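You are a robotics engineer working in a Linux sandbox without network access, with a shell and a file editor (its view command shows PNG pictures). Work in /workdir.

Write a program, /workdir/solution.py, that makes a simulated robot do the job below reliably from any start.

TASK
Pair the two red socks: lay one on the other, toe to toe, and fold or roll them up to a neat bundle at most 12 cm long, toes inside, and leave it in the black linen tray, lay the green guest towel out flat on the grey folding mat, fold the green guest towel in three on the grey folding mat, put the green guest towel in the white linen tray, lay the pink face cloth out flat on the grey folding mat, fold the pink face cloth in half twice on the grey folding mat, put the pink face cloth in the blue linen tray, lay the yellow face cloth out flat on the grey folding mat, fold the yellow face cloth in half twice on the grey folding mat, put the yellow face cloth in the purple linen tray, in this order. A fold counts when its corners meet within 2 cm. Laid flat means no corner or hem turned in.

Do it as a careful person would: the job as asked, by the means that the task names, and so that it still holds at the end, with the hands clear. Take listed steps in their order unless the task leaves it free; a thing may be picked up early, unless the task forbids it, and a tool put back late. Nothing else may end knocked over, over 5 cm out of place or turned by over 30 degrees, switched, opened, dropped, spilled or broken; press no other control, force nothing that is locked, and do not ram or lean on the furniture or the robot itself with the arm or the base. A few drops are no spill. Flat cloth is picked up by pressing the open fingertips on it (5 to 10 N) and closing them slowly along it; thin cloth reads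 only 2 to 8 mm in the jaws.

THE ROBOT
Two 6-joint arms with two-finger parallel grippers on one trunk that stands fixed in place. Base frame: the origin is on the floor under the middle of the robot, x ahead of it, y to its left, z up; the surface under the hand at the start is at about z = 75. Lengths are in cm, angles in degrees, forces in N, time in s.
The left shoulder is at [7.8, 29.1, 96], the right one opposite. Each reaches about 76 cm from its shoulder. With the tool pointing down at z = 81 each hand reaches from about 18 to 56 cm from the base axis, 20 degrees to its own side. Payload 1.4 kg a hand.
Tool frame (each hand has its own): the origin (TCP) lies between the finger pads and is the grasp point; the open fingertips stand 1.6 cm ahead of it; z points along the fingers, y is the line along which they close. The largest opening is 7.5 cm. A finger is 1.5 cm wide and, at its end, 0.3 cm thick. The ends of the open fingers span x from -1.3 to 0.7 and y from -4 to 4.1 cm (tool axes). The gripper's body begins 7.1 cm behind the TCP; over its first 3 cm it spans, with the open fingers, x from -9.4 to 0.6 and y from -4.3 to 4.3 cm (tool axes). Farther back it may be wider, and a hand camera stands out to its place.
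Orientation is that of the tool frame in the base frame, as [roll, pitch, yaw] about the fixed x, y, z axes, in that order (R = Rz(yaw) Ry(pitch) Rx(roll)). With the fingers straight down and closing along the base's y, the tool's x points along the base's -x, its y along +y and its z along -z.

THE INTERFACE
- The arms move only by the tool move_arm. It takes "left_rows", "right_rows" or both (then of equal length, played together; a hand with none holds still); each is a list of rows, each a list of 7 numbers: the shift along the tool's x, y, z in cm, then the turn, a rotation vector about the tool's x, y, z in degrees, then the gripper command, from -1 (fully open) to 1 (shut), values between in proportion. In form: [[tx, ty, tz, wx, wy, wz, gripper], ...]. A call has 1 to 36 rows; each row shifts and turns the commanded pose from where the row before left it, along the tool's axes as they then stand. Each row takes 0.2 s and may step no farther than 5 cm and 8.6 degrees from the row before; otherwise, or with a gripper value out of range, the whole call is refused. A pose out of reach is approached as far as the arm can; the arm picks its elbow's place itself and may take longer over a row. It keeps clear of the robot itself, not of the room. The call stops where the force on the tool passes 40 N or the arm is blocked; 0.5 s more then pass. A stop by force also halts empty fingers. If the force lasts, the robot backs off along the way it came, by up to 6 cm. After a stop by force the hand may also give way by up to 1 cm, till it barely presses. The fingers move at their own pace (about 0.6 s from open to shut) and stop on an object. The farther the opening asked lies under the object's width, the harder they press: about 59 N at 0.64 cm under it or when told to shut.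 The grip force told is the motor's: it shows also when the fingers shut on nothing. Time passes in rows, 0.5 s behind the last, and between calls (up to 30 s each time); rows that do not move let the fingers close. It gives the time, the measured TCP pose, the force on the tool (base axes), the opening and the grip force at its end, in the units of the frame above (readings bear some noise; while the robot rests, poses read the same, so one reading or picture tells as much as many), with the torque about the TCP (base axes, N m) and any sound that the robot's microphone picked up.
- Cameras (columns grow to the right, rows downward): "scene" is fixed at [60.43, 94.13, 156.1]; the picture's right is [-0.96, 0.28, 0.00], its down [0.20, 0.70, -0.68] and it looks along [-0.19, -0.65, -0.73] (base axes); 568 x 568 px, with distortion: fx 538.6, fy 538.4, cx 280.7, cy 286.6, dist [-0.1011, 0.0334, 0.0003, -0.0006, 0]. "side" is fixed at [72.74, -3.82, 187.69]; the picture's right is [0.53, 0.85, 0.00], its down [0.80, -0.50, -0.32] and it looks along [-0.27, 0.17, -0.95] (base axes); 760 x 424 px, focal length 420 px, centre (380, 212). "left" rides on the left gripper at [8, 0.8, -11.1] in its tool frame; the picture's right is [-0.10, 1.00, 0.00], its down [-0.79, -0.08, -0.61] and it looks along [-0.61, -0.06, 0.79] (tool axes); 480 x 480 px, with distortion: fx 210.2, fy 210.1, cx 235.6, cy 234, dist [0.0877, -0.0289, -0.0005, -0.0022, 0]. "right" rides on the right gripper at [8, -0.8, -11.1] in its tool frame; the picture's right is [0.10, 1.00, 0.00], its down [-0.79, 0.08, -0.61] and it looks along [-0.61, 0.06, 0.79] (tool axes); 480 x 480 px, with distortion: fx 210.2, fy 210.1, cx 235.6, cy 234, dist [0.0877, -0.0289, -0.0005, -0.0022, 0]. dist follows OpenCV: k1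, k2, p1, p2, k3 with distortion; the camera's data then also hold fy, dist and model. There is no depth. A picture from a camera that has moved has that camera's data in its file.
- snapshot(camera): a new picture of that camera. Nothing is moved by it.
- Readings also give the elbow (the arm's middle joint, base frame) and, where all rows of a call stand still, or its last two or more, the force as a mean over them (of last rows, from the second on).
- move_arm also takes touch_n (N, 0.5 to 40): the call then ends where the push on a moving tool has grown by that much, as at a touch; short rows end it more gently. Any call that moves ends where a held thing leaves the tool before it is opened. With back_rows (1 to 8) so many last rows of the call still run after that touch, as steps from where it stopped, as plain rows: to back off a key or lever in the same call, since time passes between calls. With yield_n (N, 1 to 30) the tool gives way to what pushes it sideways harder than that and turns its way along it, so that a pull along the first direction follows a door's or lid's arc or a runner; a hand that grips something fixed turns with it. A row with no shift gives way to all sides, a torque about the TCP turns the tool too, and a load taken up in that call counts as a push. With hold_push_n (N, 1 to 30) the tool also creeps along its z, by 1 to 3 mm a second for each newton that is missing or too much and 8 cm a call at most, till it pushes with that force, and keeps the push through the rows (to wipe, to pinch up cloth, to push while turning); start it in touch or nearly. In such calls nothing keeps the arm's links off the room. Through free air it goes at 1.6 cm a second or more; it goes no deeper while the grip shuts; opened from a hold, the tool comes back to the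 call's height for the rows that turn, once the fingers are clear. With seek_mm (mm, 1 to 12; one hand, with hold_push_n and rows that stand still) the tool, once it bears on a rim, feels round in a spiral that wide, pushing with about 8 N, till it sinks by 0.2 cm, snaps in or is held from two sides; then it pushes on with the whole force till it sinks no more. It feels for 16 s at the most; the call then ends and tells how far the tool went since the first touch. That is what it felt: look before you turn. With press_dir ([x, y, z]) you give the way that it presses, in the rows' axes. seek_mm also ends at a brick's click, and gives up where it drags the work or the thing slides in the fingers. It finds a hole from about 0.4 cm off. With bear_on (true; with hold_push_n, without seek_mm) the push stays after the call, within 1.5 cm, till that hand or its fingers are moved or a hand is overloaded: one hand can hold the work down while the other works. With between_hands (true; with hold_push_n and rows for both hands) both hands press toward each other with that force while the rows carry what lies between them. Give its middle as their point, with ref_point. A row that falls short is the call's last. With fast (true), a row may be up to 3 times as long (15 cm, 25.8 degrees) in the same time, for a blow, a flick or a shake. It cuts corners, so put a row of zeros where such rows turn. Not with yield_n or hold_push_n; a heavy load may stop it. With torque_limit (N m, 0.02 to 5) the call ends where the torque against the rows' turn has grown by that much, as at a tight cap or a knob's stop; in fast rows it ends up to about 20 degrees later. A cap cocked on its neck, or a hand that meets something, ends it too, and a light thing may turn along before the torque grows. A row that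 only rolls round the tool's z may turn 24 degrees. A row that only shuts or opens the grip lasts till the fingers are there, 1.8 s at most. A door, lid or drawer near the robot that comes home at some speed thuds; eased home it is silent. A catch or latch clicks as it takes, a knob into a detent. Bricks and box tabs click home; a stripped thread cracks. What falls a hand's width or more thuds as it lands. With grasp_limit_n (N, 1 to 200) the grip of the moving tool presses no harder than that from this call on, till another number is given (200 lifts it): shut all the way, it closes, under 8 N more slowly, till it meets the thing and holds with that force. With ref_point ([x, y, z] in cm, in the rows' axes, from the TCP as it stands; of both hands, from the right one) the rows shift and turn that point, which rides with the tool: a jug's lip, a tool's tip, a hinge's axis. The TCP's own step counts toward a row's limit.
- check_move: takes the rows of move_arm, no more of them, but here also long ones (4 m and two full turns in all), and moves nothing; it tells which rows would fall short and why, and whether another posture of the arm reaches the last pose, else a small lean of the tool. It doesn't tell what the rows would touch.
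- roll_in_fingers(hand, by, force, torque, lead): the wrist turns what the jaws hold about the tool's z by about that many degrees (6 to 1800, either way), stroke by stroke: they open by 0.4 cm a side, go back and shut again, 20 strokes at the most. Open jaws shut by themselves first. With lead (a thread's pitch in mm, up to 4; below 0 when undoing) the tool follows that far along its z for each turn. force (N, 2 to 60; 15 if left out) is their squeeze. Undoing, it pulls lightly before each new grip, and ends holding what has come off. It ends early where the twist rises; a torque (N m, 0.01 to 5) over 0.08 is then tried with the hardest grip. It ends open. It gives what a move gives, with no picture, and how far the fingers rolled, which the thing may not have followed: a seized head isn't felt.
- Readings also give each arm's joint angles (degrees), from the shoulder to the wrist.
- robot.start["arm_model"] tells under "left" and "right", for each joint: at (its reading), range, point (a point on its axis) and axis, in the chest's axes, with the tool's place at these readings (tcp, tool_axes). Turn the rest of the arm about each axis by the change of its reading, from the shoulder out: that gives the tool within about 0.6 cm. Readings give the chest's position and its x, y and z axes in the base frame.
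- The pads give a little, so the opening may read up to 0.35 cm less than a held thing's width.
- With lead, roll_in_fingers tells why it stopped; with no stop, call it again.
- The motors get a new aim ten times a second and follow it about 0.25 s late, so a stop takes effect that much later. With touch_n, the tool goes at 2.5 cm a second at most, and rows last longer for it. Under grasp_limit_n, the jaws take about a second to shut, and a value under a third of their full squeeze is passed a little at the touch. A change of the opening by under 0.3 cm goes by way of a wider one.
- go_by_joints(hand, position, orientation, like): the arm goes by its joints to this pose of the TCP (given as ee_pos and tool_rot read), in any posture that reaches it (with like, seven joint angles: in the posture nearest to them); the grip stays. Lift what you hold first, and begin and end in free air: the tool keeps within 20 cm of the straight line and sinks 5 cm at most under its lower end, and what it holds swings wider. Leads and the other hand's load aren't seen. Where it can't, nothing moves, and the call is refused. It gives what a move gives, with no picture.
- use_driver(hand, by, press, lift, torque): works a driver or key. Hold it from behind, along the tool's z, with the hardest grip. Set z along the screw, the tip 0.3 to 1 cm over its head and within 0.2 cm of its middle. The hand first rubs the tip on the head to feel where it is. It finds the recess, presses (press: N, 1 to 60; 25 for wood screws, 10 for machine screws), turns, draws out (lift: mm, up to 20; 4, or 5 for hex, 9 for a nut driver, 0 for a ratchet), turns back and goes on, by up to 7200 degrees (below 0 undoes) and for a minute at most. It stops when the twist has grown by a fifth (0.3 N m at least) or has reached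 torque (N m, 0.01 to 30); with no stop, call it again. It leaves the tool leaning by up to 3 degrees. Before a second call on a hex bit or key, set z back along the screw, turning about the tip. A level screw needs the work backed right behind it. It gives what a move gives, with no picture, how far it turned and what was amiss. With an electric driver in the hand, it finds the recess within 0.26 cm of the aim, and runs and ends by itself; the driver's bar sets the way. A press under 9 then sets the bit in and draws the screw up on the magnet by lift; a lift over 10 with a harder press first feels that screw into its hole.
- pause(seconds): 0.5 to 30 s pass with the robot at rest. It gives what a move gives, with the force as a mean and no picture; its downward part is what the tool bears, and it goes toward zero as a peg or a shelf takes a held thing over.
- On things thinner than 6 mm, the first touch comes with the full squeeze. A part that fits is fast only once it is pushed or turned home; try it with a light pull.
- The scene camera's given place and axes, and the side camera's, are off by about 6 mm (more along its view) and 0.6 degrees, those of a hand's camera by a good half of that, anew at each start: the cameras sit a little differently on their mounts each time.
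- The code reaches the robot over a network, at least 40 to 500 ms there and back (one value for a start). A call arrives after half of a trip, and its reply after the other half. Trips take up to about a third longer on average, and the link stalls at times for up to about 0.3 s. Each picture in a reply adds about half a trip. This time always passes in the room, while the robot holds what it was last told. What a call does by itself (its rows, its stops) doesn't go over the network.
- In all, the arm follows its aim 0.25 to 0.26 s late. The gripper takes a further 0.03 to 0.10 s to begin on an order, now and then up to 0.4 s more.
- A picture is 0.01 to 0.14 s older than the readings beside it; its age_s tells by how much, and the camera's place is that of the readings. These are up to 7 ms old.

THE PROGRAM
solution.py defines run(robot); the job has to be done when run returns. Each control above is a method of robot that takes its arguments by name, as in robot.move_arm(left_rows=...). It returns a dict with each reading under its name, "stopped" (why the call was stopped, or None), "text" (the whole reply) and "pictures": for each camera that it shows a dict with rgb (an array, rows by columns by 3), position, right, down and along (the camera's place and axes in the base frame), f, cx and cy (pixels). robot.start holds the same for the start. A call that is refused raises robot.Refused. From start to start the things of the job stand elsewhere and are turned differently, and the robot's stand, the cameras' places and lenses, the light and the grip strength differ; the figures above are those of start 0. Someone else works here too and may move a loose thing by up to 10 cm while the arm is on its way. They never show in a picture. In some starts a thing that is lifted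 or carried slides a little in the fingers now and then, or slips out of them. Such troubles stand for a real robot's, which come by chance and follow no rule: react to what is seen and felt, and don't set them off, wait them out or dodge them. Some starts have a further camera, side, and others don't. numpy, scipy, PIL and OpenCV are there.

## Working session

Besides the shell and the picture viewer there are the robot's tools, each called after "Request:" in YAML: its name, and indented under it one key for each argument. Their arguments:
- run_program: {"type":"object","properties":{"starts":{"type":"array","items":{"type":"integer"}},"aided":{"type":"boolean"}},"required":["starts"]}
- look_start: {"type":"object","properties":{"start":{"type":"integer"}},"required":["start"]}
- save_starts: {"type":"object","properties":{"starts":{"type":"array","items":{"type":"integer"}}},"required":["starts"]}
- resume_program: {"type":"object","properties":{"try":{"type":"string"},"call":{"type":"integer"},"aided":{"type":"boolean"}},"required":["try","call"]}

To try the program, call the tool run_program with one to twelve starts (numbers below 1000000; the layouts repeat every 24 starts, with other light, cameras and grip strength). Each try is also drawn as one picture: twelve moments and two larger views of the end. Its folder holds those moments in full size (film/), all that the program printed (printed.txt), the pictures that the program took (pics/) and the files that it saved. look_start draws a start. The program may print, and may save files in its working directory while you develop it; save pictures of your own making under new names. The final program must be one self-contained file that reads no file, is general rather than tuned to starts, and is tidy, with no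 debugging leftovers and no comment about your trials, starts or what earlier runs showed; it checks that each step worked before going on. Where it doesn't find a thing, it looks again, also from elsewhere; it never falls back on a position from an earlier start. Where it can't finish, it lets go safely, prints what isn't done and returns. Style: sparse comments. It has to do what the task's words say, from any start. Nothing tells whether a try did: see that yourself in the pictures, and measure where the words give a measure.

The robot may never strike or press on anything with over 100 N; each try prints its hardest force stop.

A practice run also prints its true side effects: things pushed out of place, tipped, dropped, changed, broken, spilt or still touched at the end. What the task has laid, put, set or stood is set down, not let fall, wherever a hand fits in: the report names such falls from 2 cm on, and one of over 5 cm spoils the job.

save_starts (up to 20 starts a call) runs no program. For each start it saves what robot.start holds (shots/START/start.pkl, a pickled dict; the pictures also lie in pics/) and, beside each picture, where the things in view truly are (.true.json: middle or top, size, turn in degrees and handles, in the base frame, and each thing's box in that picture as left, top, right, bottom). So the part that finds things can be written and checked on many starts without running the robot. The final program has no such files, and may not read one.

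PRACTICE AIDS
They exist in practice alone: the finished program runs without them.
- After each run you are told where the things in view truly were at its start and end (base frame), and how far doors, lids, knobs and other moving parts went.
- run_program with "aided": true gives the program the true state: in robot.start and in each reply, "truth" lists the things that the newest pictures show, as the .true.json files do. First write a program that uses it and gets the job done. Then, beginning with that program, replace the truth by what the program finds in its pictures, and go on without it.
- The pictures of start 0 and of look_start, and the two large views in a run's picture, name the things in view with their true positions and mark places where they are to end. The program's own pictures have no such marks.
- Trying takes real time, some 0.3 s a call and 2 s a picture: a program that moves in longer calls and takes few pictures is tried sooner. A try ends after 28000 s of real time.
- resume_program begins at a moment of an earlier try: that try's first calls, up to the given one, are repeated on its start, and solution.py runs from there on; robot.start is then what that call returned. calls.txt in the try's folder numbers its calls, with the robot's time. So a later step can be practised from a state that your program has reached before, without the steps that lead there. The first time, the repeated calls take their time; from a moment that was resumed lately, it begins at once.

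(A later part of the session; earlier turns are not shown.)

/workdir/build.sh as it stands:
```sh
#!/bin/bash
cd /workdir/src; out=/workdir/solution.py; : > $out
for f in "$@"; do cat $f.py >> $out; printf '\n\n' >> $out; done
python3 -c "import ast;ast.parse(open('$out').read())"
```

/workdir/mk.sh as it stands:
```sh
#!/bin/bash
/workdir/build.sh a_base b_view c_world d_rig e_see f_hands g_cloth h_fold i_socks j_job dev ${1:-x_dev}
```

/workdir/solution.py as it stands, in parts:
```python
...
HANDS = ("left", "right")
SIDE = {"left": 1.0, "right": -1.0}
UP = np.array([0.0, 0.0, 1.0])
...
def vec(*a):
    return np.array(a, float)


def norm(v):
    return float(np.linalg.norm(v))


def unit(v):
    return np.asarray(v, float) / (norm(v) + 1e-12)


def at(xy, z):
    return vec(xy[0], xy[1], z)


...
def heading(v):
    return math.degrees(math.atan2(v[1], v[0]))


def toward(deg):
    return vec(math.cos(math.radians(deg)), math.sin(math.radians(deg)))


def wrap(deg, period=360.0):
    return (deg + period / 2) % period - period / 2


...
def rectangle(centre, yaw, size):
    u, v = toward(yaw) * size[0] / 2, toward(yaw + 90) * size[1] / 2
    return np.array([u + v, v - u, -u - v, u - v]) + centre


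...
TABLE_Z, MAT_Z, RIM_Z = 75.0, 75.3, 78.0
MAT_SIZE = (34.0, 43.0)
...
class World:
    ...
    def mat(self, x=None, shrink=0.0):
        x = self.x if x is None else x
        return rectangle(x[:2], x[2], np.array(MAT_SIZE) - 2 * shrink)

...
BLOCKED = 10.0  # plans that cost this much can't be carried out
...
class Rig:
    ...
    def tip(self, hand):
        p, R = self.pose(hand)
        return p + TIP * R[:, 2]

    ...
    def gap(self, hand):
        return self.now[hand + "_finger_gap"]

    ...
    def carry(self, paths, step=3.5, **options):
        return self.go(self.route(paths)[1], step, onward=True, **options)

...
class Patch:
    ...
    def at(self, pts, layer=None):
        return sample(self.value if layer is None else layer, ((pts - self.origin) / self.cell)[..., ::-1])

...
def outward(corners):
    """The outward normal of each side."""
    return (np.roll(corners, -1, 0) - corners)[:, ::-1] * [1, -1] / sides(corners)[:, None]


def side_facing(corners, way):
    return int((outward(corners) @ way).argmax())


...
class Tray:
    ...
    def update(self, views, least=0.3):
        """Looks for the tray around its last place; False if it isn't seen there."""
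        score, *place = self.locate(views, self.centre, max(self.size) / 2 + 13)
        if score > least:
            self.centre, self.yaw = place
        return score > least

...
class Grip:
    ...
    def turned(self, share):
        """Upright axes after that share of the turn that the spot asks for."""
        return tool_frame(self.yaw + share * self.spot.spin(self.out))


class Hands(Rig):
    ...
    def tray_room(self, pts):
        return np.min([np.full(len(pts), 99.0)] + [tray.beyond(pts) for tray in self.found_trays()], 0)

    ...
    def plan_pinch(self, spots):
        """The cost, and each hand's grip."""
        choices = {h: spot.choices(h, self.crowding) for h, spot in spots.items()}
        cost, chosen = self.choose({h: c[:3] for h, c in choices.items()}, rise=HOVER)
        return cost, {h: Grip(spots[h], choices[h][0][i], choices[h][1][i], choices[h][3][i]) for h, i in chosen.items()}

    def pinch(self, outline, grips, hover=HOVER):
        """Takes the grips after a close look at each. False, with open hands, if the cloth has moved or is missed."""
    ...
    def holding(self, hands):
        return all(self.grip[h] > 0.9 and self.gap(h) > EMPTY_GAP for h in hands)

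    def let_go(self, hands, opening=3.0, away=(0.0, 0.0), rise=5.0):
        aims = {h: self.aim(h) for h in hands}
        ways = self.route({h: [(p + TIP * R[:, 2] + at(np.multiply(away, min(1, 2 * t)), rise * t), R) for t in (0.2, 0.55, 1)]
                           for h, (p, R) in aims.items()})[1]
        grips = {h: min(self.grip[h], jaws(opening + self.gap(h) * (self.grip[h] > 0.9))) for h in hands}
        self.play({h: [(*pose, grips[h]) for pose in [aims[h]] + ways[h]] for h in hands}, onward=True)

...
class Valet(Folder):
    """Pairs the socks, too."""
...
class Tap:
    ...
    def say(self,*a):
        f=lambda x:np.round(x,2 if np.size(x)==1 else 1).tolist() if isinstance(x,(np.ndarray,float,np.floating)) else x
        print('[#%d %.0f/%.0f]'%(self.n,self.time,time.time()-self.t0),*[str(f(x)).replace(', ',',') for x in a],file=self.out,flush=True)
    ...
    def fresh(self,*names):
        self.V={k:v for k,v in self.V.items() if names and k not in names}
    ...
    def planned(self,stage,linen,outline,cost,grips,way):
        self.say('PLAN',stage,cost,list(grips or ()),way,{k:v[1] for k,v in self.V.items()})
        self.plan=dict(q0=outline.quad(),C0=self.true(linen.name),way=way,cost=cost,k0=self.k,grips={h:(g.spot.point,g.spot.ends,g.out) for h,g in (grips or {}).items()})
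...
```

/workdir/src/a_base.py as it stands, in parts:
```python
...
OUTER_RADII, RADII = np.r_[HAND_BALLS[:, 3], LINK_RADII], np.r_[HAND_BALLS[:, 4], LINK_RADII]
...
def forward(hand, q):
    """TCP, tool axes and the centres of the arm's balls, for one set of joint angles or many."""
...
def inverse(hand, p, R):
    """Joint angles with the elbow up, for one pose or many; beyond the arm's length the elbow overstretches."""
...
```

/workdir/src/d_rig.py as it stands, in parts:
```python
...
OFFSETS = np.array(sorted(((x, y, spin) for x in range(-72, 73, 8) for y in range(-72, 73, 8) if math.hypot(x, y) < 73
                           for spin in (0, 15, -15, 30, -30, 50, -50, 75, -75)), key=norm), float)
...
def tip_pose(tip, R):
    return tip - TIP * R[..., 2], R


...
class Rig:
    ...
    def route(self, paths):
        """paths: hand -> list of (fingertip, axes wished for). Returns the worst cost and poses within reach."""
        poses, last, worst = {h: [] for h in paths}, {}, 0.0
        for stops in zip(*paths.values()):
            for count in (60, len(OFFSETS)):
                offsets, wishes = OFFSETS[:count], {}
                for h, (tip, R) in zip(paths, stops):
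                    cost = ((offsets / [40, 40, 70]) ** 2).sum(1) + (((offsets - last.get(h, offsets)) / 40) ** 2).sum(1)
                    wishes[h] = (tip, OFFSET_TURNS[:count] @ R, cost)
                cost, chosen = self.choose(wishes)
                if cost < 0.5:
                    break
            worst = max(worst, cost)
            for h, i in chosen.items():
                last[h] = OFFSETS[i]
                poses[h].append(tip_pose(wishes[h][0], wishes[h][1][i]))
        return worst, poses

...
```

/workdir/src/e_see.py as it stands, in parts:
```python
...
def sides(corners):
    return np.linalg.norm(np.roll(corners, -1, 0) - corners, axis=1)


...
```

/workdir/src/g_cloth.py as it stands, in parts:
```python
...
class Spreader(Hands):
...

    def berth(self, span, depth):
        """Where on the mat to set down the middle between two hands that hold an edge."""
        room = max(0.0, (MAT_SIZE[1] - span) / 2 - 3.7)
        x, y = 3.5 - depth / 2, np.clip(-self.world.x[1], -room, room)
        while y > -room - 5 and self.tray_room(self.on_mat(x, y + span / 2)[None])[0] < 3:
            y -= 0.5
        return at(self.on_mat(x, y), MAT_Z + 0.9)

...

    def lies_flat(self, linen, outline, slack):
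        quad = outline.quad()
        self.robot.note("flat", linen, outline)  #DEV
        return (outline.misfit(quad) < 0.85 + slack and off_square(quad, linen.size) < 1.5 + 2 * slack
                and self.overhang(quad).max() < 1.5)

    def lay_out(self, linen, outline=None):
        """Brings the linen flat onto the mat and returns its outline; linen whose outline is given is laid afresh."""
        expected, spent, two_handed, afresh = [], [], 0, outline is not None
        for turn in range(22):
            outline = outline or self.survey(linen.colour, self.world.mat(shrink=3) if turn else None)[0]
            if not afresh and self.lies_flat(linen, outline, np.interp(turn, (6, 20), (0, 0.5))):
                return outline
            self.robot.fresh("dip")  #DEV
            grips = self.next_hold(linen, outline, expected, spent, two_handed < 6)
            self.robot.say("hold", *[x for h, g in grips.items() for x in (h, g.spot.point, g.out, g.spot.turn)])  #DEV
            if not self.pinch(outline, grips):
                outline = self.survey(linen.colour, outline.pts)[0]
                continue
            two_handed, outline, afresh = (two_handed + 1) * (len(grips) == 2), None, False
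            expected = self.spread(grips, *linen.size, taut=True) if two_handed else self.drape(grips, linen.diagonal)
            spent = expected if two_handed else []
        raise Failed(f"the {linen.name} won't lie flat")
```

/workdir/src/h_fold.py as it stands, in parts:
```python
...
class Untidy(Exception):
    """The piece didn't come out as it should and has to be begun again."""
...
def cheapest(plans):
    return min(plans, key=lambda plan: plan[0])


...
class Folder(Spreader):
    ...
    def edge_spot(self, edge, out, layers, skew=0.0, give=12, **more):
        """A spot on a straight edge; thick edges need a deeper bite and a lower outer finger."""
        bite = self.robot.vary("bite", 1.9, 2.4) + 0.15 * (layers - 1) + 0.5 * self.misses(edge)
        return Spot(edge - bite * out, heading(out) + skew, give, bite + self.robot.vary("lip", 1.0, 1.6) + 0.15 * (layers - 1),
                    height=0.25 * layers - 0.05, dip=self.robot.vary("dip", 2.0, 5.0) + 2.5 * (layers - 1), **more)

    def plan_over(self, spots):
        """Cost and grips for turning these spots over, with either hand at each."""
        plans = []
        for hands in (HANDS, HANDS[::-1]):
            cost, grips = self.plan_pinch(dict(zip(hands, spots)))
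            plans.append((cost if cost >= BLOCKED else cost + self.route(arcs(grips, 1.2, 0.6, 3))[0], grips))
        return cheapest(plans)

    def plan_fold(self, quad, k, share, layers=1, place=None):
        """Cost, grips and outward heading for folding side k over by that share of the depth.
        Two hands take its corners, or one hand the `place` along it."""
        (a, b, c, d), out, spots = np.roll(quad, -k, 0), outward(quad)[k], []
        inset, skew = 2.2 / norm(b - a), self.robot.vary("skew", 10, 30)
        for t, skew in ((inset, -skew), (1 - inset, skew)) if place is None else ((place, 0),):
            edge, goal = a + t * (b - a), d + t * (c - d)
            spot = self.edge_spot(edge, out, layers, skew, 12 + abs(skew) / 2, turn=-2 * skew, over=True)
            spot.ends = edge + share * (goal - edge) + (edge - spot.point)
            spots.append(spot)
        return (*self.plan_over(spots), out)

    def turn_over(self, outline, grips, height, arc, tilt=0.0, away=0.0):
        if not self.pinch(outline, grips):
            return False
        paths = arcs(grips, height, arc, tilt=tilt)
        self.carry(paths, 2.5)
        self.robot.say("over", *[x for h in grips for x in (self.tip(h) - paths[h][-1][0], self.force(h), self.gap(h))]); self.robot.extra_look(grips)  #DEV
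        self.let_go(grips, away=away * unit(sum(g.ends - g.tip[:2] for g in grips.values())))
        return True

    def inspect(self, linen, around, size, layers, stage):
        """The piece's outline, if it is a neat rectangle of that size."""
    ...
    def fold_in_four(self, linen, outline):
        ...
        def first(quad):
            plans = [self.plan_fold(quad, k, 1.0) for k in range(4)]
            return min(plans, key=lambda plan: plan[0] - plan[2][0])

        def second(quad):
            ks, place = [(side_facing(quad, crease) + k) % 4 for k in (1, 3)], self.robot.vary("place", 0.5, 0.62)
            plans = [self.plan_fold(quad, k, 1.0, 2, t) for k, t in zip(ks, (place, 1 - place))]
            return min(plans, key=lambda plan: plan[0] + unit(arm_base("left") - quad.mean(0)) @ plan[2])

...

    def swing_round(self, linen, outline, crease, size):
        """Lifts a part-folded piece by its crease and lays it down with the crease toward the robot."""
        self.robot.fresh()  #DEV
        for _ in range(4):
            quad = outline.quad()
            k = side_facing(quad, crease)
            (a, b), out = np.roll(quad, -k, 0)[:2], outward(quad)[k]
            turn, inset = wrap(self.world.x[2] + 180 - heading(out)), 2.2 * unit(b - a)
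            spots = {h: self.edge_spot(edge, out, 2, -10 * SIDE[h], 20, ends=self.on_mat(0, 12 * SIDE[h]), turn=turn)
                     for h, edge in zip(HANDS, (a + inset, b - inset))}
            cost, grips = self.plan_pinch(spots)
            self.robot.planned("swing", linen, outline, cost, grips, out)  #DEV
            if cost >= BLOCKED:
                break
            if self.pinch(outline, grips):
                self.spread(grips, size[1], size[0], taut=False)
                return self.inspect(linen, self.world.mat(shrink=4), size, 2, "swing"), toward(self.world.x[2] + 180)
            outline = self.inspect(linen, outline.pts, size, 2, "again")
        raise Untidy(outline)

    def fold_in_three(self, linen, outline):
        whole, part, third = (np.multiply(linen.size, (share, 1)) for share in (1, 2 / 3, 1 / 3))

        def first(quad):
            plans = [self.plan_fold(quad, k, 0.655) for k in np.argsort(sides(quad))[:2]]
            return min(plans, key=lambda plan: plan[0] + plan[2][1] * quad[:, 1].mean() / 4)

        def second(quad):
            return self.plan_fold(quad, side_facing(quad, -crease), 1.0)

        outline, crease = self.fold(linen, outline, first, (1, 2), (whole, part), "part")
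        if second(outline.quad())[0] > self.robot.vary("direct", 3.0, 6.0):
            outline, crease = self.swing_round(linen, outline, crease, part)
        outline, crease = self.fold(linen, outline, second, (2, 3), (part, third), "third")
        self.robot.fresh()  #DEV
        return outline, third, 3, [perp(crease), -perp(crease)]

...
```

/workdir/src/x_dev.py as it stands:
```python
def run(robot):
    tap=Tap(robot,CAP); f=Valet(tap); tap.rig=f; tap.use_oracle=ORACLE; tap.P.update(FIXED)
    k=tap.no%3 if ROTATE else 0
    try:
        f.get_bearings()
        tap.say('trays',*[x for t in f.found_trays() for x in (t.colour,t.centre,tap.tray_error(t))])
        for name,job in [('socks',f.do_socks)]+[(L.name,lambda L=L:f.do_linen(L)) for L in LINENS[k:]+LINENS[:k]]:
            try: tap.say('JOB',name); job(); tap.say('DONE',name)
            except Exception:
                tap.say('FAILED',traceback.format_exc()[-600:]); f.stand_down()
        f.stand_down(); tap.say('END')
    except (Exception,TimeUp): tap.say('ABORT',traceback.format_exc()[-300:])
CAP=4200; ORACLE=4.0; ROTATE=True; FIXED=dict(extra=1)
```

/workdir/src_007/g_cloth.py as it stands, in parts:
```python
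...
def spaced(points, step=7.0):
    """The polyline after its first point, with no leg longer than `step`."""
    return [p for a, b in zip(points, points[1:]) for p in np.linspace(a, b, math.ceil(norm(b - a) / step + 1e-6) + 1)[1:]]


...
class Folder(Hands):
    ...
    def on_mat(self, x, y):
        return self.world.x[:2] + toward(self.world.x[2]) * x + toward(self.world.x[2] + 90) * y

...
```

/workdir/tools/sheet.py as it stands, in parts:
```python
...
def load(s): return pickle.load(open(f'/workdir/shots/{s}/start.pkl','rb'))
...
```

```bash
cd /workdir; python3 - <<'EOF'
s=open('src/g_cloth.py').read()
old=s[s.index("    def berth("):s.index("    def lies_flat(")]
new='''    def berth(self, span, depth, far=False):
        """Where on the mat to set down the middle between two hands that hold the near or the far edge."""
        room = max(0.0, (MAT_SIZE[1] - span) / 2 - 3.7)
        x, y = 1.5 + (depth / 2 - 2) * (1 if far else -1), np.clip(-self.world.x[1], -room, room)
        while y > -room - 5 and self.tray_room(self.on_mat(x, y + span / 2)[None])[0] < 3:
            y -= 0.5
        return at(self.on_mat(x, y), MAT_Z + 0.9)

    def spread(self, grips, width, depth, taut=True, far=False):
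        """Lifts cloth with both hands, may draw it taut, and lays it down trailing. Returns where the held corners lie."""
        tips, behind = np.array([grips[h].tip for h in HANDS]), at(toward(self.world.x[2] + 180 * far), 0)
        start, angle = tips.mean(0), heading(tips[0] - tips[1])
        span, turn = norm(tips[0] - tips[1]) - (1.0 if taut else 0.2), wrap(self.world.x[2] + 90 - angle)
        top = self.berth(max(span, width - 4), depth, far) + behind * (depth + 0.5 - 4 * far) + UP * (depth - 0.5)

        def abreast(middles, spans, shares):
            spans, shares = (np.broadcast_to(a, len(middles)) for a in (spans, shares))
            return {h: [(m + at(toward(angle + t * turn), 0) * s * SIDE[h] / 2, grips[h].turned(t))
                        for m, s, t in zip(middles, spans, shares)] for h in HANDS}

        up = spaced([start, start + 4 * UP, at(start + 0.3 * (top - start), MAT_Z + 16), top], 6)
        self.carry(abreast(up, span, np.linspace(0, 1, len(up))), 4.5)
        if taut and self.holding(HANDS):
            self.carry(abreast([top] * 3, np.linspace(span, math.hypot(width, depth) - 2, 4)[1:], 1), 1.0, touch_n=5.0)
            span = norm(self.tip("left") - self.tip("right")) - 0.8
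        self.robot.say("taut", span, self.gap("left"), self.gap("right"))  #DEV
        end = self.berth(max(span, width - 4), depth, far)
        self.carry(abreast([top] + spaced([top, end + 3 * behind + 1.5 * UP, end], 6), span, 1), 3.5)
        held = [self.tip(h)[:2] + toward(self.world.x[2] + 125 * SIDE[h]) * 2 for h in HANDS if self.holding([h])]
        self.let_go(HANDS)
        return held

'''
s=s.replace(old,new).replace("self.spread(grips, *linen.size, taut=True)","self.spread(grips, *linen.size)")
open('src/g_cloth.py','w').write(s)
s=open('src/h_fold.py').read()
old=s[s.index("    def swing_round("):s.index("    def fold_in_three(")]
new='''    def plan_swing(self, quad, k, far):
        """Cost and grips for taking side k by its corners and laying it down as the far or the near side."""
        (a, b), out, goal = np.roll(quad, -k, 0)[:2], outward(quad)[k], self.berth(21, 26, far)[:2]
        turn, inset = wrap(self.world.x[2] + 180 * (not far) - heading(out)), 2.2 * unit(b - a)
        return (*self.plan_pinch({h: self.edge_spot(edge, out, 2, skew, 30, ends=goal + (0, 10 * SIDE[h]), turn=turn)
                                  for h, edge, skew in zip(HANDS[::-1] if far else HANDS, (a + inset, b - inset), (-20, 20))}), far)

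    def swing_round(self, linen, outline, crease, size):
        """Lifts a part-folded piece by its crease and lays it down with the crease across the robot's front."""
        self.robot.fresh()  #DEV
        for _ in range(4):
            quad = outline.quad()
            cost, grips, far = cheapest([self.plan_swing(quad, side_facing(quad, crease), far) for far in (False, True)])
            self.robot.planned("swing", linen, outline, cost, grips, toward(180 * (not far)))  #DEV
            if cost >= BLOCKED:
                break
            if self.pinch(outline, grips):
                self.spread(grips, size[1], size[0], False, far)
                return self.inspect(linen, self.world.mat(shrink=4), size, 2, "swing"), toward(self.world.x[2] + 180 * (not far))
            outline = self.inspect(linen, outline.pts, size, 2, "again")
        raise Untidy(outline)

'''
s=s.replace(old,new)
open('src/h_fold.py','w').write(s)
EOF
./mk.sh; cat > tools/feas.py <<'EOF'
import pickle,numpy as np,os,sys
G={}; exec(open('/workdir/solution.py').read(),G); globals().update(G)
class R:
    start=pickle.load(open('/workdir/shots/0/start.pkl','rb')); P={}
    def vary(self,n,*o,**k): return self.P.get(n,o[0])
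r=R(); f=Valet(r)
def d(p): return '%5.1f %s'%(p[0],''.join(h[0]+'%d'%round(math.degrees(math.acos(min(1,-g.axes[2,2])))) for h,g in p[1].items()))
for my in (-28,-18,-8,2,7,12,17):
    f.world.x[:3]=34,my,0; s=1 if my<=0 else -1; n=vec(0,s)
    q=rectangle(vec(35.5,my),0,(25.2,39.3)); line=[]
    for skew in (10,30):
        r.P['skew']=skew
        q2=rectangle(vec(35.5,my-s*6.45),0,(25.2,26.4)); q3=rectangle(vec(35.5,my+s*6.45),0,(25.2,26.4))
        by=f.berth(21,26)[1]; q4=rectangle(vec(35.5,by),0,(26.4,25.2))
        print(my,'skew',skew,'| f1 in',d(f.plan_fold(q,side_facing(q,n),.655)),'| f1 out',d(f.plan_fold(q,side_facing(q,-n),.655)),'| direct',d(f.plan_fold(q2,side_facing(q2,-n),1)),'| slid',d(f.plan_fold(q3,side_facing(q3,-n),1)),
          '| swing near',d(f.plan_swing(q2,side_facing(q2,n),False)),'far',d(f.plan_swing(q2,side_facing(q2,n),True)),'| far>near',d(f.plan_fold(q4,side_facing(q4,vec(1,0)),1)),'near>far',d(f.plan_fold(q4,side_facing(q4,vec(-1,0)),1)))
EOF
export OMP_NUM_THREADS=1; python3 tools/feas.py
```

```text
-28 skew 10 | f1 in   3.6 r7l7 | f1 out 161.4 l41r2 | direct 161.4 l41r2 | slid  84.5 l41r7 | swing near  16.3 l41r5 far   0.8 r8l8 | far>near   1.6 r2l27 near>far  14.0 l41r14
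-28 skew 30 | f1 in   2.5 r2l7 | f1 out 125.4 l41r2 | direct 125.4 l41r2 | slid  47.5 l41r21 | swing near  16.3 l41r5 far   0.8 r8l8 | far>near   1.7 r2l27 near>far   2.9 l32r7
-18 skew 10 | f1 in   2.5 r14l7 | f1 out 104.8 l41r7 | direct 104.8 l41r7 | slid  50.6 l27r21 | swing near   2.4 l27r5 far   1.0 r5l8 | far>near   0.9 r2l14 near>far   5.7 l14r14
-18 skew 30 | f1 in   1.2 r14l7 | f1 out  70.2 l41r32 | direct  70.2 l41r32 | slid  22.0 l21r27 | swing near   2.4 l27r5 far   1.0 r5l8 | far>near   1.2 r2l14 near>far   3.3 l32r7
-8 skew 10 | f1 in   6.6 l14r14 | f1 out  55.4 l32r21 | direct  55.4 l32r21 | slid   6.3 l14r14 | swing near   2.4 l21r5 far   1.1 r8l8 | far>near   0.8 r7l7 near>far   4.5 l14r14
-8 skew 30 | f1 in   2.0 l21r7 | f1 out  25.1 l27r27 | direct  25.1 l27r27 | slid   2.2 l7r21 | swing near   2.4 l21r5 far   1.1 r8l8 | far>near   1.2 r2l7 near>far   3.5 l32r32
2 skew 10 | f1 in  18.4 r21l41 | f1 out  33.8 l27r21 | direct  33.8 l27r21 | slid   7.4 l14r14 | swing near   2.6 l5r21 far   2.6 r5l8 | far>near   0.8 r7l7 near>far   4.5 l14r14
2 skew 30 | f1 in   2.4 l7r21 | f1 out  18.0 l27r14 | direct  18.0 l27r14 | slid   2.1 l21r7 | swing near   2.6 l5r21 far   2.6 r5l8 | far>near   1.2 r2l7 near>far   3.5 l32r32
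7 skew 10 | f1 in   6.4 l14r14 | f1 out  54.1 l14r14 | direct  54.1 l14r14 | slid   6.5 l14r14 | swing near   2.4 l5r21 far   1.2 r8l8 | far>near   0.8 r7l7 near>far   4.5 l14r14
7 skew 30 | f1 in   2.1 l7r21 | f1 out  24.7 l21r27 | direct  24.7 l21r27 | slid   2.2 l21r7 | swing near   2.4 l5r21 far   1.2 r8l8 | far>near   1.2 r2l7 near>far   3.5 l32r32
12 skew 10 | f1 in   6.6 r27l21 | f1 out  63.2 l21r41 | direct  63.2 l21r41 | slid  20.1 l21r7 | swing near   2.4 l5r21 far   1.1 r8l8 | far>near   0.8 r7l7 near>far   4.6 l14r14
12 skew 30 | f1 in   2.0 l7r21 | f1 out  39.2 l21r37 | direct  39.2 l21r37 | slid  14.2 l21r7 | swing near   2.4 l5r21 far   1.1 r8l8 | far>near   1.2 r7l2 near>far   3.6 l7r32
17 skew 10 | f1 in   2.6 r7l14 | f1 out  98.1 l2r41 | direct  98.1 l2r41 | slid  37.1 l27r21 | swing near   2.3 l5r27 far   1.0 r8l5 | far>near   0.9 r14l2 near>far   5.6 l14r7
17 skew 30 | f1 in   1.7 r7l21 | f1 out  62.5 l21r41 | direct  62.5 l21r41 | slid  21.6 l27r21 | swing near   2.3 l5r27 far   1.0 r8l5 | far>near   1.3 r14l2 near>far   3.3 l7r32
```

```bash
cd /workdir; python3 - <<'EOF'
s=open('src/h_fold.py').read()
s=s.replace('''    def plan_fold(self, quad, k, share, layers=1, place=None):''','''    def plan_fold(self, quad, k, share, layers=1, place=None, skew=30):''')
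s=s.replace('''inset, skew = 2.2 / norm(b - a), self.robot.vary("skew", 10, 30)''','''inset = 2.2 / norm(b - a)''')
s=s.replace('''self.plan_fold(quad, k, 1.0) for k in range(4)]''','''self.plan_fold(quad, k, 1.0, skew=self.robot.vary("skew", 10, 30)) for k in range(4)]''')
s=s.replace('''            plans = [self.plan_fold(quad, k, 0.655) for k in np.argsort(sides(quad))[:2]]
            return min(plans, key=lambda plan: plan[0] + plan[2][1] * quad[:, 1].mean() / 4)
''','''            return cheapest([self.plan_fold(quad, k, 0.655) for k in np.argsort(sides(quad))[:2]])
''')
s=s.replace('''            return self.plan_fold(quad, side_facing(quad, -crease), 1.0)''','''            return self.plan_fold(quad, side_facing(quad, -crease), 1.0, skew=self.robot.vary("skew", 10, 30) if crease[0] < 0 else 30)''')
s=s.replace('''        if second(outline.quad())[0] > self.robot.vary("direct", 3.0, 6.0):
            outline, crease = self.swing_round(linen, outline, crease, part)
''','''        outline, crease = self.swing_round(linen, outline, crease, part)
''')
s=s.replace('''cost, grips, far = cheapest([self.plan_swing(quad, side_facing(quad, crease), far) for far in (False, True)])''',
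'''cost, grips, far = min((self.plan_swing(quad, side_facing(quad, crease), far) for far in (False, True)),
                                   key=lambda plan: plan[0] + 3 * plan[2])''')
open('src/h_fold.py','w').write(s)
EOF
./mk.sh; export OMP_NUM_THREADS=1 OPENBLAS_NUM_THREADS=1
for p in "0 1" "2 4" "5 12" "17 3"; do for s in $p; do python3 tools/fake.py $s > /tmp/f$s.txt 2>&1 & done; wait; done
for s in 0 1 2 4 5 12 17 3; do echo "== $s: $(grep -c slack /tmp/f$s.txt) $(grep -E 'PLAN|DONE|FAIL|END|ABORT|Error' /tmp/f$s.txt | sed -E 's/^\[[^]]*\] //; s/\{.*//; s/PLAN //; s/ (guest|face) .*//; s/\[.(l|r)[a-z]*.(,.(l|r)[a-z]*.)?\]/\1\3/' | tr '\n' ';' | cut -c1-700)"; done; grep slack /tmp/f*.txt | head
```

```text
== 0: 0 DONE socks;part 2.75 lr [0.0,-1.0] ;swing 2.47 lr [-1.0,0.0] ;third 1.26 rl [1.0,0.1] ;stow 0.98 l [1.0,0.0] ;DONE green;half 0.92 rl [1.0,-0.0] ;quarter 0.08 l [-0.0,-1.0] ;stow 0.05 l [-0.0,-1.0] ;DONE pink;half 0.74 rl [1.0,0.1] ;quarter 0.05 r [0.1,-1.0] ;stow 0.24 l [-0.0,-1.0] ;DONE yellow;END;
== 1: 0 DONE socks;half 0.92 rl [1.0,0.0] ;quarter 0.04 r [0.1,-1.0] ;stow 0.05 l [-0.1,1.0] ;DONE pink;half 0.98 rl [1.0,0.0] ;quarter 0.04 r [0.1,-1.0] ;stow 0.16 l [-0.0,-1.0] ;DONE yellow;part 2.54 lr [0.0,-1.0] ;swing 2.56 lr [-1.0,0.0] ;third 1.32 rl [1.0,0.0] ;stow 1.77 l [1.0,0.1] ;part 14.97 lr [0.0,1.0] ;part 15.15 lr [-0.0,1.0] ;part 2.34 lr [0.0,1.0] ;swing 2.41 lr [-1.0,0.0] ;third 1.03 rl [1.0,-0.1] ;stow 1.64 l [1.0,0.1] ;part 2.36 lr [0.0,1.0] ;swing 2.41 lr [-1.0,0.0] ;third 1.19 rl [1.0,-0.0] ;stow 1.63 l [1.0,0.1] ;FAILED Traceback (most recent call last):;END;
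== 2: 0 DONE socks;half 1.0 rl [1.0,-0.0] ;quarter 0.0 r [-0.0,-1.0] ;stow 0.11 l [-0.1,1.0] ;DONE yellow;part 1.27 rl [0.0,1.0] ;swing 2.96 lr [-1.0,0.0] ;third 1.24 rl [1.0,-0.0] ;stow 0.95 l [1.0,0.0] ;DONE green;half 1.0 rl [1.0,-0.0] ;quarter 0.0 r [-0.0,-1.0] ;stow 0.52 l [1.0,-0.1] ;DONE pink;END;
== 4: 0 DONE socks;half 1.31 rl [1.0,-0.0] ;quarter 0.03 r [-0.0,-1.0] ;stow 0.09 l [-0.0,-1.0] ;DONE pink;half 0.92 rl [1.0,0.0] ;quarter 0.03 r [0.0,-1.0] ;stow 0.13 l [1.0,-0.0] ;DONE yellow;part 2.38 lr [0.0,1.0] ;swing 2.0 lr [-1.0,0.0] ;third 1.19 rl [1.0,-0.1] ;stow 1.51 l [1.0,0.0] ;part 2.05 lr [0.0,1.0] ;swing 2.54 lr [-1.0,0.0] ;third 1.2 rl [1.0,-0.0] ;stow 1.47 l [1.0,0.0] ;part 2.51 lr [0.1,1.0] ;swing 2.42 lr [-1.0,0.0] ;third 1.17 rl [1.0,-0.1] ;stow 1.34 l [1.0,0.0] ;DONE green;END;
== 5: 0 DONE socks;half 0.89 rl [1.0,-0.0] ;quarter 0.05 l [-0.0,-1.0] ;stow 0.5 l [0.0,1.0] ;DONE yellow;part 2.74 lr [0.0,-1.0] ;swing 3.1 lr [-1.0,0.0] ;third 1.55 rl [1.0,-0.0] ;stow 0.79 l [1.0,0.0] ;DONE green;half 1.19 rl [1.0,0.1] ;quarter 0.06 l [0.0,-1.0] ;stow 0.12 l [-0.0,-1.0] ;DONE pink;END;
== 12: 1 DONE socks;part 2.29 lr [0.0,-1.0] ;swing 2.42 lr [-1.0,0.0] ;third 1.07 rl [1.0,0.1] ;stow 0.85 l [-1.0,0.0] ;DONE green;half 0.94 rl [1.0,-0.0] ;quarter 0.07 l [-0.0,-1.0] ;stow 0.02 l [0.0,1.0] ;DONE pink;half 1.01 rl [1.0,0.0] ;quarter 0.07 l [0.0,-1.0] ;stow 0.44 l [-0.0,-1.0] ;DONE yellow;END;
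== 17: 0 DONE socks;half 2.09 rl [1.0,-0.0] ;quarter 0.0 r [-0.0,-1.0] ;stow 0.1 l [0.0,1.0] ;DONE yellow;part 2.41 rl [0.0,1.0] ;swing 1.45 rl [1.0,0.0] ;third 3.13 lr [-1.0,0.0] ;stow 0.86 l [1.0,0.0] ;DONE green;half 1.55 rl [1.0,0.1] ;quarter 0.01 r [0.1,-1.0] ;stow 0.91 r [0.0,-1.0] ;DONE pink;END;
== 3: 0 DONE socks;part 1.45 rl [-0.0,1.0] ;swing 2.38 lr [-1.0,0.0] ;third 1.52 rl [1.0,-0.1] ;stow 0.95 l [1.0,0.0] ;DONE green;half 0.89 rl [1.0,0.0] ;quarter 0.0 r [0.0,-1.0] ;stow 0.36 l [1.0,0.0] ;DONE pink;half 1.24 rl [1.0,-0.0] ;quarter 0.0 r [-0.0,-1.0] ;stow 0.19 l [1.0,-0.0] ;DONE yellow;END;
/tmp/f12.txt:slack right -7.0 [60.  1. 87.] 70.80000000000001
```

```bash
cd /workdir; grep -A14 "PLAN stow" /tmp/dry_start1/say.txt | tail -42 | cut -c1-210 | grep -v "close\|down\|cand" | head -30; grep -A9 "PLAN stow" /tmp/dry_start4/say.txt | grep "NOTE\|PLAN\|tray\|recheck" | cut -c1-200; grep -h "tray\|recheck" /tmp/dry_start{17,2,5}/say.txt | cut -c1-200
```

```text
[#228 380/18] recheck True [-0.2,0.8] [0.1,0.1]
[#229 385/18] in [0.0,-0.0,0.4] [0.6,-0.2,0.5] 0.3
[#235 392/19] NOTE stowed True [24.7,12.9,24.7,12.9] misfit 0.31 off 0.46 err 0.42 0.22 83.0 [[19.9,31.1,75.6],[43.5,39.9,75.6],[47.9,27.6,75.6],[24.3,18.8,75.6]]
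[#235 392/19] hold left [41.9,37.0] 64.0 61.0 right [25.7,21.6] 236.87 -11.87
[#240 400/19] shut [42.6,38.9,75.5] [0.6,-0.2,0.5] 0.3 0.0 [24.3,20.0,75.5] [-0.1,0.7,-0.4] 0.3 0.0
[#242 406/19] taut 43.88 0.3 0.3
[#248 417/20] NOTE flat None [38.4,24.7,38.6,24.9] misfit 0.35 off 0.88 err None 0.22 83.0 [[48.9,17.7,75.6],[23.7,18.9,75.6],[21.8,-20.4,75.6],[47.0,-21.6,75.6]]
--
[#341 580/27] PLAN stow 1.64 ['left'] [1.0,0.1] {'bite': 1.9,'lip': 1.0,'dip': 2.0}
[#345 587/27] shut [28.7,12.3,76.0] [0.6,-0.2,0.5] 0.3 0.0
[#348 593/27] recheck True [-0.5,0.8] [0.1,0.1]
[#349 598/27] in [0.0,-0.0,0.4] [0.6,-0.2,0.5] 0.3
[#355 605/28] NOTE stowed True [24.6,12.9,24.7,12.9] misfit 0.36 off 0.57 err 0.44 0.22 83.0 [[48.2,27.8,75.6],[24.5,19.1,75.6],[20.1,31.4,75.6],[43.8,39.9,75.6]]
[#355 605/28] hold left [42.1,37.0] 64.07 60.93 right [25.9,21.9] 236.11 -11.11
[#360 613/29] shut [42.8,38.9,75.5] [0.6,-0.2,0.5] 0.3 0.0 [24.4,20.4,75.5] [-0.1,0.7,-0.4] 0.3 0.0
[#362 619/29] taut 43.88 0.3 0.3
[#368 629/29] NOTE flat None [25.0,38.8,25.0,38.5] misfit 0.3 off 0.78 err None 0.22 83.0 [[48.0,18.3,75.6],[22.8,18.3,75.6],[22.7,-21.0,75.6],[47.9,-21.0,75.6]]
--
[#409 701/32] PLAN stow 1.63 ['left'] [1.0,0.1] {'bite': 1.9,'lip': 1.0,'dip': 2.0}
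[#413 707/32] shut [28.6,12.3,76.0] [0.6,-0.2,0.5] 0.3 0.0
[#416 714/33] recheck True [-0.5,0.8] [0.1,0.1]
[#417 719/33] in [-0.0,-0.0,0.4] [0.6,-0.2,0.5] 0.3
[#423 725/34] NOTE stowed True [24.6,13.0,24.7,12.9] misfit 0.32 off 0.58 err 0.54 0.22 83.0 [[48.1,27.9,75.6],[24.3,19.6,75.6],[19.9,31.8,75.6],[43.8,40.0,75.6]]
[#423 725/34] FAILED Traceback (most recent call last):
  File "<string>",line 1738,in run
  File "<string>",line 1737,in <lambda>
  File "<string>",line 1452,in do_linen
Failed: the green guest towel won't fold neatly

[#424 729/34] END
[#99 161/6] PLAN stow 0.09 ['left'] [-0.0,-1.0] {'by': 'spine','bite': 2.4,'lip': 1.0,'dip': 5.0}
[#106 174/7] recheck True [0.4,0.1] [0.1,0.2]
[#111 181/7] NOTE stowed True [12.2,12.7,11.8,13.1] misfit 0.74 off 0.84 err 2.66 0.33 80.8 [[19.7,47.8,75.6],[21.9,48.0,75.6],[20.9,46.9,75.6],[19.4,47.3,75.6]]
[#114 184/8] NOTE flat None [20.5,3.4,17.6,8.3] misfit 2.51 off 21.11 err None 0.33 80.2 [[66.6,-23.4,75.6],[63.2,-33.4,75.6],[57.1,-40.5,75.6],[59.3,-19.0,75.6]]
[#157 258/11] PLAN stow 0.13 ['left'] [1.0,-0.0] {'by': 'crease','bite': 2.4,'lip': 1.0,'dip': 2.0}
[#164 270/11] recheck True [0.6,0.4] [0.2,0.1]
[#169 276/12] NOTE stowed True [11.8,11.5,12.0,11.7] misfit 0.3 off 0.77 err 0.74 0.33 80.2 [[37.7,48.0,75.6],[38.1,48.1,75.6],[38.2,47.5,75.6],[38.0,47.5,75.6]]
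[#176 286/12] NOTE flat None [17.4,19.2,17.4,19.2] misfit 7.98 off 20.09 err None 0.31 81.9 [[10.3,9.1,75.6],[2.3,3.6,75.6],[17.9,-9.0,75.6],[24.2,9.2,75.6]]
[#237 398/19] PLAN stow 1.51 ['left'] [1.0,0.0] {'bite': 1.9,'lip': 1.0,'dip': 5.0}
[#244 410/19] recheck True [0.8,1.0] [-0.1,0.9]
[#249 420/20] NOTE stowed True [24.4,13.0,24.9,12.7] misfit 0.51 off 0.82 err 0.51 0.31 81.9 [[47.0,18.7,75.6],[22.7,12.1,75.6],[19.2,24.9,75.6],[43.8,30.6,75.6]]
[#302 514/26] PLAN stow 1.47 ['left'] [1.0,0.0] {'bite': 1.9,'lip': 1.0,'dip': 2.0}
[#309 526/27] recheck True [1.0,1.2] [0.1,1.2]
[#314 536/27] NOTE stowed True [24.4,12.8,24.6,12.7] misfit 0.38 off 0.77 err 0.44 0.31 81.9 [[47.0,18.4,75.6],[22.7,11.8,75.6],[19.3,24.4,75.6],[43.7,30.6,75.6]]
[#367 628/33] PLAN stow 1.34 ['left'] [1.0,0.0] {'bite': 2.4,'lip': 1.6,'dip': 5.0}
[#374 641/33] recheck True [1.0,1.2] [0.1,1.2]
[#379 650/34] NOTE stowed True [12.8,24.5,12.7,24.4] misfit 0.45 off 0.83 err 0.56 0.31 81.9 [[45.5,17.6,75.6],[20.3,17.2,75.6],[20.3,30.4,75.6],[45.5,30.1,75.6]]
[#0 0/1] trays black [67.6,3.1] [0.0,-0.1] white [33.1,0.1] [0.0,-3.5] blue [26.1,16.6] [0.0,-4.7] purple [45.6,21.1] [0.5,-0.6]
[#42 66/3] tray black True [66.6,2.3] -41.0 [-0.8,-1.0]
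[#50 81/3] recheck True [1.2,-0.8] [0.4,-1.8]
[#102 168/7] tray purple True [44.7,22.2] -1.0 [-0.2,0.3]
[#109 180/8] recheck True [0.1,-1.1] [-0.1,-0.9]
[#181 311/15] tray white True [33.9,3.8] 0.0 [1.0,0.0]
[#188 323/16] recheck True [-1.0,0.5] [-0.0,0.5]
[#239 411/20] tray blue True [25.7,20.7] 1.0 [-0.2,-0.8]
[#246 423/20] recheck True [0.1,0.1] [-0.1,-0.7]
[#0 0/1] trays black [67.1,10.0] [-0.1,-0.1] white [33.1,9.5] [0.0,-4.0] blue [26.1,25.5] [0.0,-5.7] purple [45.6,26.0] [0.3,-5.7]
[#40 63/4] tray black True [66.8,10.0] 0.0 [-0.2,-0.3]
[#47 75/4] recheck True [-3.0,2.2] [-3.2,2.0]
[#99 161/8] tray purple True [44.7,31.6] 3.0 [-0.4,-0.3]
[#101 163/8] tray purple True [44.8,31.9] 3.0 [-0.3,0.1]
[#108 175/9] recheck True [0.1,-0.6] [-0.2,-0.6]
[#178 298/16] tray white True [32.1,13.5] 0.0 [-0.8,-0.2]
[#185 311/17] recheck True [0.8,1.5] [-0.1,1.3]
[#238 401/21] tray blue True [25.7,30.8] 1.0 [-0.2,-0.5]
[#240 404/21] tray blue True [25.5,31.4] -3.0 [-0.3,0.1]
[#247 416/22] recheck True [-0.4,0.1] [-0.8,0.2]
[#0 0/1] trays black [66.2,47.1] [0.3,-0.4] white [33.2,48.1] [0.0,-0.5] blue [25.2,66.1] [-0.1,-0.7] purple [44.7,65.6] [0.5,-0.7]
[#40 63/4] tray black True [65.7,47.3] -23.0 [0.0,-0.3]
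[#47 75/4] recheck True [-3.5,-0.8] [-3.5,-1.0]
[#91 146/8] tray purple True [43.8,65.9] -1.0 [-0.2,-0.5]
[#98 158/8] recheck True [0.1,0.3] [-0.1,-0.1]
[#167 278/15] tray white True [33.7,48.6] 0.0 [0.8,-0.2]
[#174 291/15] recheck True [-1.0,0.0] [-0.2,-0.2]
[#219 369/19] tray blue True [25.0,66.4] -1.0 [-0.0,-0.6]
[#226 382/20] recheck True [0.1,1.6] [0.1,1.0]
```

```bash
cd /workdir; python3 - <<'EOF'
s=open('src/d_rig.py').read()
old="cost = ((offsets / [40, 40, 70]) ** 2).sum(1) + (((offsets - last.get(h, offsets)) / 40) ** 2).sum(1)"
new="cost = ((offsets / [40, 40, 45]) ** 2 + ((offsets - last.get(h, offsets)) / 40) ** 2).sum(1)"
assert old in s
s=s.replace(old,new).replace("last[h] = OFFSETS[i]","last[h] = 0.7 * OFFSETS[i]")
open('src/d_rig.py','w').write(s)
EOF
./mk.sh; export OMP_NUM_THREADS=1 OPENBLAS_NUM_THREADS=1
for p in "1 4"; do for s in $p; do python3 tools/fake.py $s > /tmp/f$s.txt 2>&1 & done; wait; done
for s in 1 4; do echo "== $s: $(grep -c slack /tmp/f$s.txt) $(grep -E 'PLAN|DONE|FAIL|END|ABORT|Error' /tmp/f$s.txt | sed -E 's/^\[[^]]*\] //; s/\{.*//; s/PLAN //; s/ (guest|face) .*//; s/\[.(l|r)[a-z]*.(,.(l|r)[a-z]*.)?\]/\1\3/' | tr '\n' ';' | cut -c1-700)"; done; grep "NOTE stowed" /tmp/dry_start{1,4}/say.txt | cut -c1-220
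```

```text
== 1: 0 DONE socks;half 0.98 rl [1.0,-0.0] ;quarter 0.04 r [0.0,-1.0] ;stow 0.07 l [-0.1,1.0] ;DONE pink;half 0.95 rl [1.0,0.0] ;quarter 0.04 r [0.0,-1.0] ;stow 0.17 l [-0.0,-1.0] ;DONE yellow;part 13.75 lr [-0.0,-1.0] ;part 14.25 lr [0.0,-1.0] ;part 12.35 lr [0.0,-1.0] ;part 13.75 lr [-0.0,-1.0] ;part 12.93 lr [0.0,-1.0] ;FAILED Traceback (most recent call last):;END;
== 4: 0 DONE socks;half 0.9 rl [1.0,0.0] ;quarter 0.02 r [0.0,-1.0] ;stow 0.09 l [-0.0,-1.0] ;DONE pink;half 0.98 rl [1.0,-0.0] ;quarter 0.07 r [-0.0,-1.0] ;stow 0.1 l [-0.1,-1.0] ;DONE yellow;part 2.52 lr [-0.0,1.0] ;swing 2.15 lr [-1.0,0.0] ;third 1.05 rl [1.0,-0.0] ;stow 1.45 l [1.0,0.0] ;DONE green;END;
/tmp/dry_start1/say.txt:[#105 170/8] NOTE stowed True [12.3,11.7,11.6,11.7] misfit 0.33 off 0.69 err 0.85 0.26 81.2 [[18.3,59.1,75.6],[18.5,59.4,75.6],[18.8,59.4,75.6],[19.0,59.6,75.6]]
/tmp/dry_start1/say.txt:[#163 268/13] NOTE stowed True [11.6,11.5,11.3,11.5] misfit 0.2 off 0.98 err 0.41 0.35 80.3 [[38.0,57.3,75.6],[38.4,57.6,75.6],[38.1,57.4,75.6],[38.2,57.6,75.6]]
/tmp/dry_start4/say.txt:[#111 181/9] NOTE stowed True [12.1,11.8,11.8,11.7] misfit 0.31 off 0.5 err 0.74 0.33 80.8 [[19.8,47.8,75.6],[19.9,47.8,75.6],[19.9,47.1,75.6],[19.9,47.1,75.6]]
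/tmp/dry_start4/say.txt:[#171 280/14] NOTE stowed True [11.9,12.1,11.6,12.8] misfit 0.59 off 0.68 err 2.38 0.33 80.2 [[37.5,47.7,75.6],[39.3,47.7,75.6],[38.6,47.0,75.6],[36.9,47.1,75.6]]
/tmp/dry_start4/say.txt:[#251 423/21] NOTE stowed True [12.9,24.6,12.7,24.3] misfit 0.42 off 0.89 err 0.65 0.31 81.9 [[45.5,17.5,75.6],[20.3,17.3,75.6],[20.3,30.6,75.6],[45.5,30.2,75.6]]
```

```bash
cd /workdir; cat > /tmp/feas2.py <<'EOF'
exec(open('/workdir/tools/feas.py').read().split('for my in')[0])
f.world.x[:3]=34,2,0
for cx in (34,35.5,37,38):
  for yaw in (-4,0,4):
    out=[]
    for my in (0,1,2,3,4,6):
        q=rectangle(vec(cx,my),yaw,(25.2,39.3)); ps=[f.plan_fold(q,k,.655) for k in np.argsort(sides(q))[:2]]; p=cheapest(ps)
        out.append(d(p)+'(%.1f)'%f.plan_pinch({h:g.spot for h,g in p[1].items()})[0])
    print(cx,yaw,*out)
q=rectangle(vec(35.5,2),0,(25.2,39.3)); p=f.plan_fold(q,side_facing(q,vec(0,-1)),.655)
B={}
for h,g in p[1].items():
    P,R=tip_pose(g.tip,g.axes); print(h,g.tip,g.yaw,g.out,inverse(h,P,R).round(),f.room(h,P[None],R[None])[0]); B[h]=forward(h,inverse(h,P,R))[2]
D=np.linalg.norm(B['left'][:,None]-B['right'],axis=-1)-RADII[:,None]-RADII
for k in np.argsort(D.ravel())[:5]: print(np.unravel_index(k,D.shape),D.ravel()[k].round(1))
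EOF
export OMP_NUM_THREADS=1; python3 /tmp/feas2.py
```

```text
34 -4  19.5 l7r21(19.5)  19.3 l7r21(19.3)  14.8 l2r7(14.8)  14.0 l2r14(14.0)  12.9 l7r7(12.9)   2.7 l7r7(2.1)
34 0  24.4 l7r27(24.4)  17.9 l7r21(17.9)  17.6 l7r21(17.6)  17.3 l7r21(17.3)  12.8 l2r14(12.8)  12.6 l2r14(12.6)
34 4  19.5 l21r7(19.5)  21.5 l14r27(21.5)  15.1 l7r21(15.1)   5.1 l14r21(3.5)   5.4 l14r21(3.5)   5.6 l14r21(3.6)
35.5 -4  14.4 l27r14(14.4)  14.5 l7r21(14.5)  14.2 l7r21(14.2)  12.4 l2r14(12.4)   2.2 l2r14(1.8)   2.2 l2r14(1.7)
35.5 0  17.4 l14r27(17.4)  12.3 l7r21(12.3)   2.4 l7r21(2.1)   2.4 l7r21(2.0)   2.3 l7r21(1.9)   2.2 l7r21(1.7)
35.5 4  14.4 l14r27(14.4)  14.1 l14r27(14.1)  14.0 l14r21(14.0)   2.9 l7r21(2.5)   2.7 l7r21(2.5)   2.9 l7r21(2.3)
37 -4   2.1 l21r21(1.8)   1.9 l7r21(1.5)   1.7 l7r21(1.4)   1.7 l7r21(1.3)   1.6 l7r21(1.2)   1.6 l7r14(1.2)
37 0   2.0 l14r21(1.6)   1.8 l14r21(1.5)   1.7 l14r21(1.4)   1.9 l14r21(1.4)   1.8 l14r14(1.3)   1.7 l14r14(1.2)
37 4   2.1 l21r21(1.8)   2.1 l21r21(1.8)   2.2 l21r14(1.6)   2.1 l21r14(1.5)   2.1 l21r14(1.5)   2.0 l21r14(1.5)
38 -4   1.6 l14r21(1.3)   1.5 l14r14(1.2)   1.4 l14r14(1.1)   1.5 l14r14(1.1)   1.5 l14r14(1.1)   1.6 l14r14(1.1)
38 0   1.7 l21r14(1.4)   1.8 l14r21(1.3)   1.7 l14r21(1.2)   1.6 l14r21(1.1)   1.7 l14r21(1.1)   1.6 l14r14(1.1)
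38 4   1.6 l21r14(1.3)   1.7 l21r14(1.3)   1.7 l14r21(1.5)   1.9 l14r21(1.6)   1.9 l21r14(1.3)   1.9 l21r14(1.1)
left [ 23.88392768 -16.5397266   75.3       ] -57.00000000000001 -147.0 [69. 68. 46. 59. 93. 12.] [0.05587085]
right [ 46.625      -17.00573684  75.3       ] 29.999999999999996 -60.0 [ 16.  38. 105.  17.  83. -12.] [3.460867]
(np.int64(13), np.int64(15)) 2.4
(np.int64(13), np.int64(16)) 2.5
(np.int64(13), np.int64(18)) 2.8
(np.int64(13), np.int64(20)) 2.8
(np.int64(13), np.int64(17)) 3.9
```

```bash
cd /workdir; python3 - <<'EOF'
s=open('src/g_cloth.py').read()
s=s.replace("x, y = 1.5 + (depth / 2 - 2) * (1 if far else -1), np.clip","x, y = (3.3 if span > 30 else 1.5) + (depth / 2 - 2) * (1 if far else -1), np.clip")
open('src/g_cloth.py','w').write(s)
s=open('src/h_fold.py').read()
old=s[s.index("        (a, b, c, d), out, spots = np.roll(quad, -k, 0), outward(quad)[k], []"):s.index("    def turn_over(")]
new='''        (a, b, c, d), out, plans = np.roll(quad, -k, 0), outward(quad)[k], []
        for inset in (2.2, 3.5, 5.0):
            spots, t = [], inset / norm(b - a)
            for t, aslant in ((t, -skew), (1 - t, skew)) if place is None else ((place, 0),):
                edge, goal = a + t * (b - a), d + t * (c - d)
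                spot = self.edge_spot(edge, out, layers, aslant, 12 + abs(aslant) / 2, turn=-2 * aslant, over=True)
                spot.ends = edge + share * (goal - edge) + (edge - spot.point)
                spots.append(spot)
            cost, grips = self.plan_over(spots)
            plans.append((cost + 1.5 * (inset - 2.2), grips, out))
            if not BLOCKED < cost < 2.5 * BLOCKED:
                break
        return cheapest(plans)

'''
s=s.replace(old,new)
open('src/h_fold.py','w').write(s)
EOF
./mk.sh; export OMP_NUM_THREADS=1 OPENBLAS_NUM_THREADS=1
for p in "1 17"; do for s in $p; do python3 tools/fake.py $s > /tmp/f$s.txt 2>&1 & done; wait; done
for s in 1 17; do echo "== $s: $(grep -c slack /tmp/f$s.txt) $(grep -E 'PLAN|DONE|FAIL|END|ABORT|Error' /tmp/f$s.txt | sed -E 's/^\[[^]]*\] //; s/\{.*//; s/PLAN //; s/ (guest|face) .*//; s/\[.(l|r)[a-z]*.(,.(l|r)[a-z]*.)?\]/\1\3/' | tr '\n' ';' | cut -c1-700)"; done; sed -i 's/^CAP=4200/CAP=3600/' src/x_dev.py; ./mk.sh; tail -3 solution.py
```

```text
== 1: 0 DONE socks;half 0.7 rl [1.0,0.0] ;quarter 0.04 r [0.0,-1.0] ;stow 0.05 l [-0.1,1.0] ;DONE pink;half 0.75 rl [1.0,0.0] ;quarter 0.04 r [0.0,-1.0] ;stow 0.16 l [-0.0,-1.0] ;DONE yellow;FAILED Traceback (most recent call last):;END;
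== 17: 0 DONE socks;half 2.06 rl [1.0,-0.0] ;quarter 0.01 r [0.0,-1.0] ;stow 3.29 r [-0.0,-1.0] ;DONE yellow;part 2.42 rl [0.0,1.0] ;swing 1.25 rl [1.0,0.0] ;third 2.99 lr [-1.0,0.0] ;stow 0.81 l [1.0,0.0] ;DONE green;half 1.9 rl [1.0,-0.0] ;quarter 0.0 r [-0.0,-1.0] ;stow 0.84 r [1.0,-0.1] ;DONE pink;END;
CAP=3600; ORACLE=4.0; ROTATE=True; FIXED=dict(extra=1)
```

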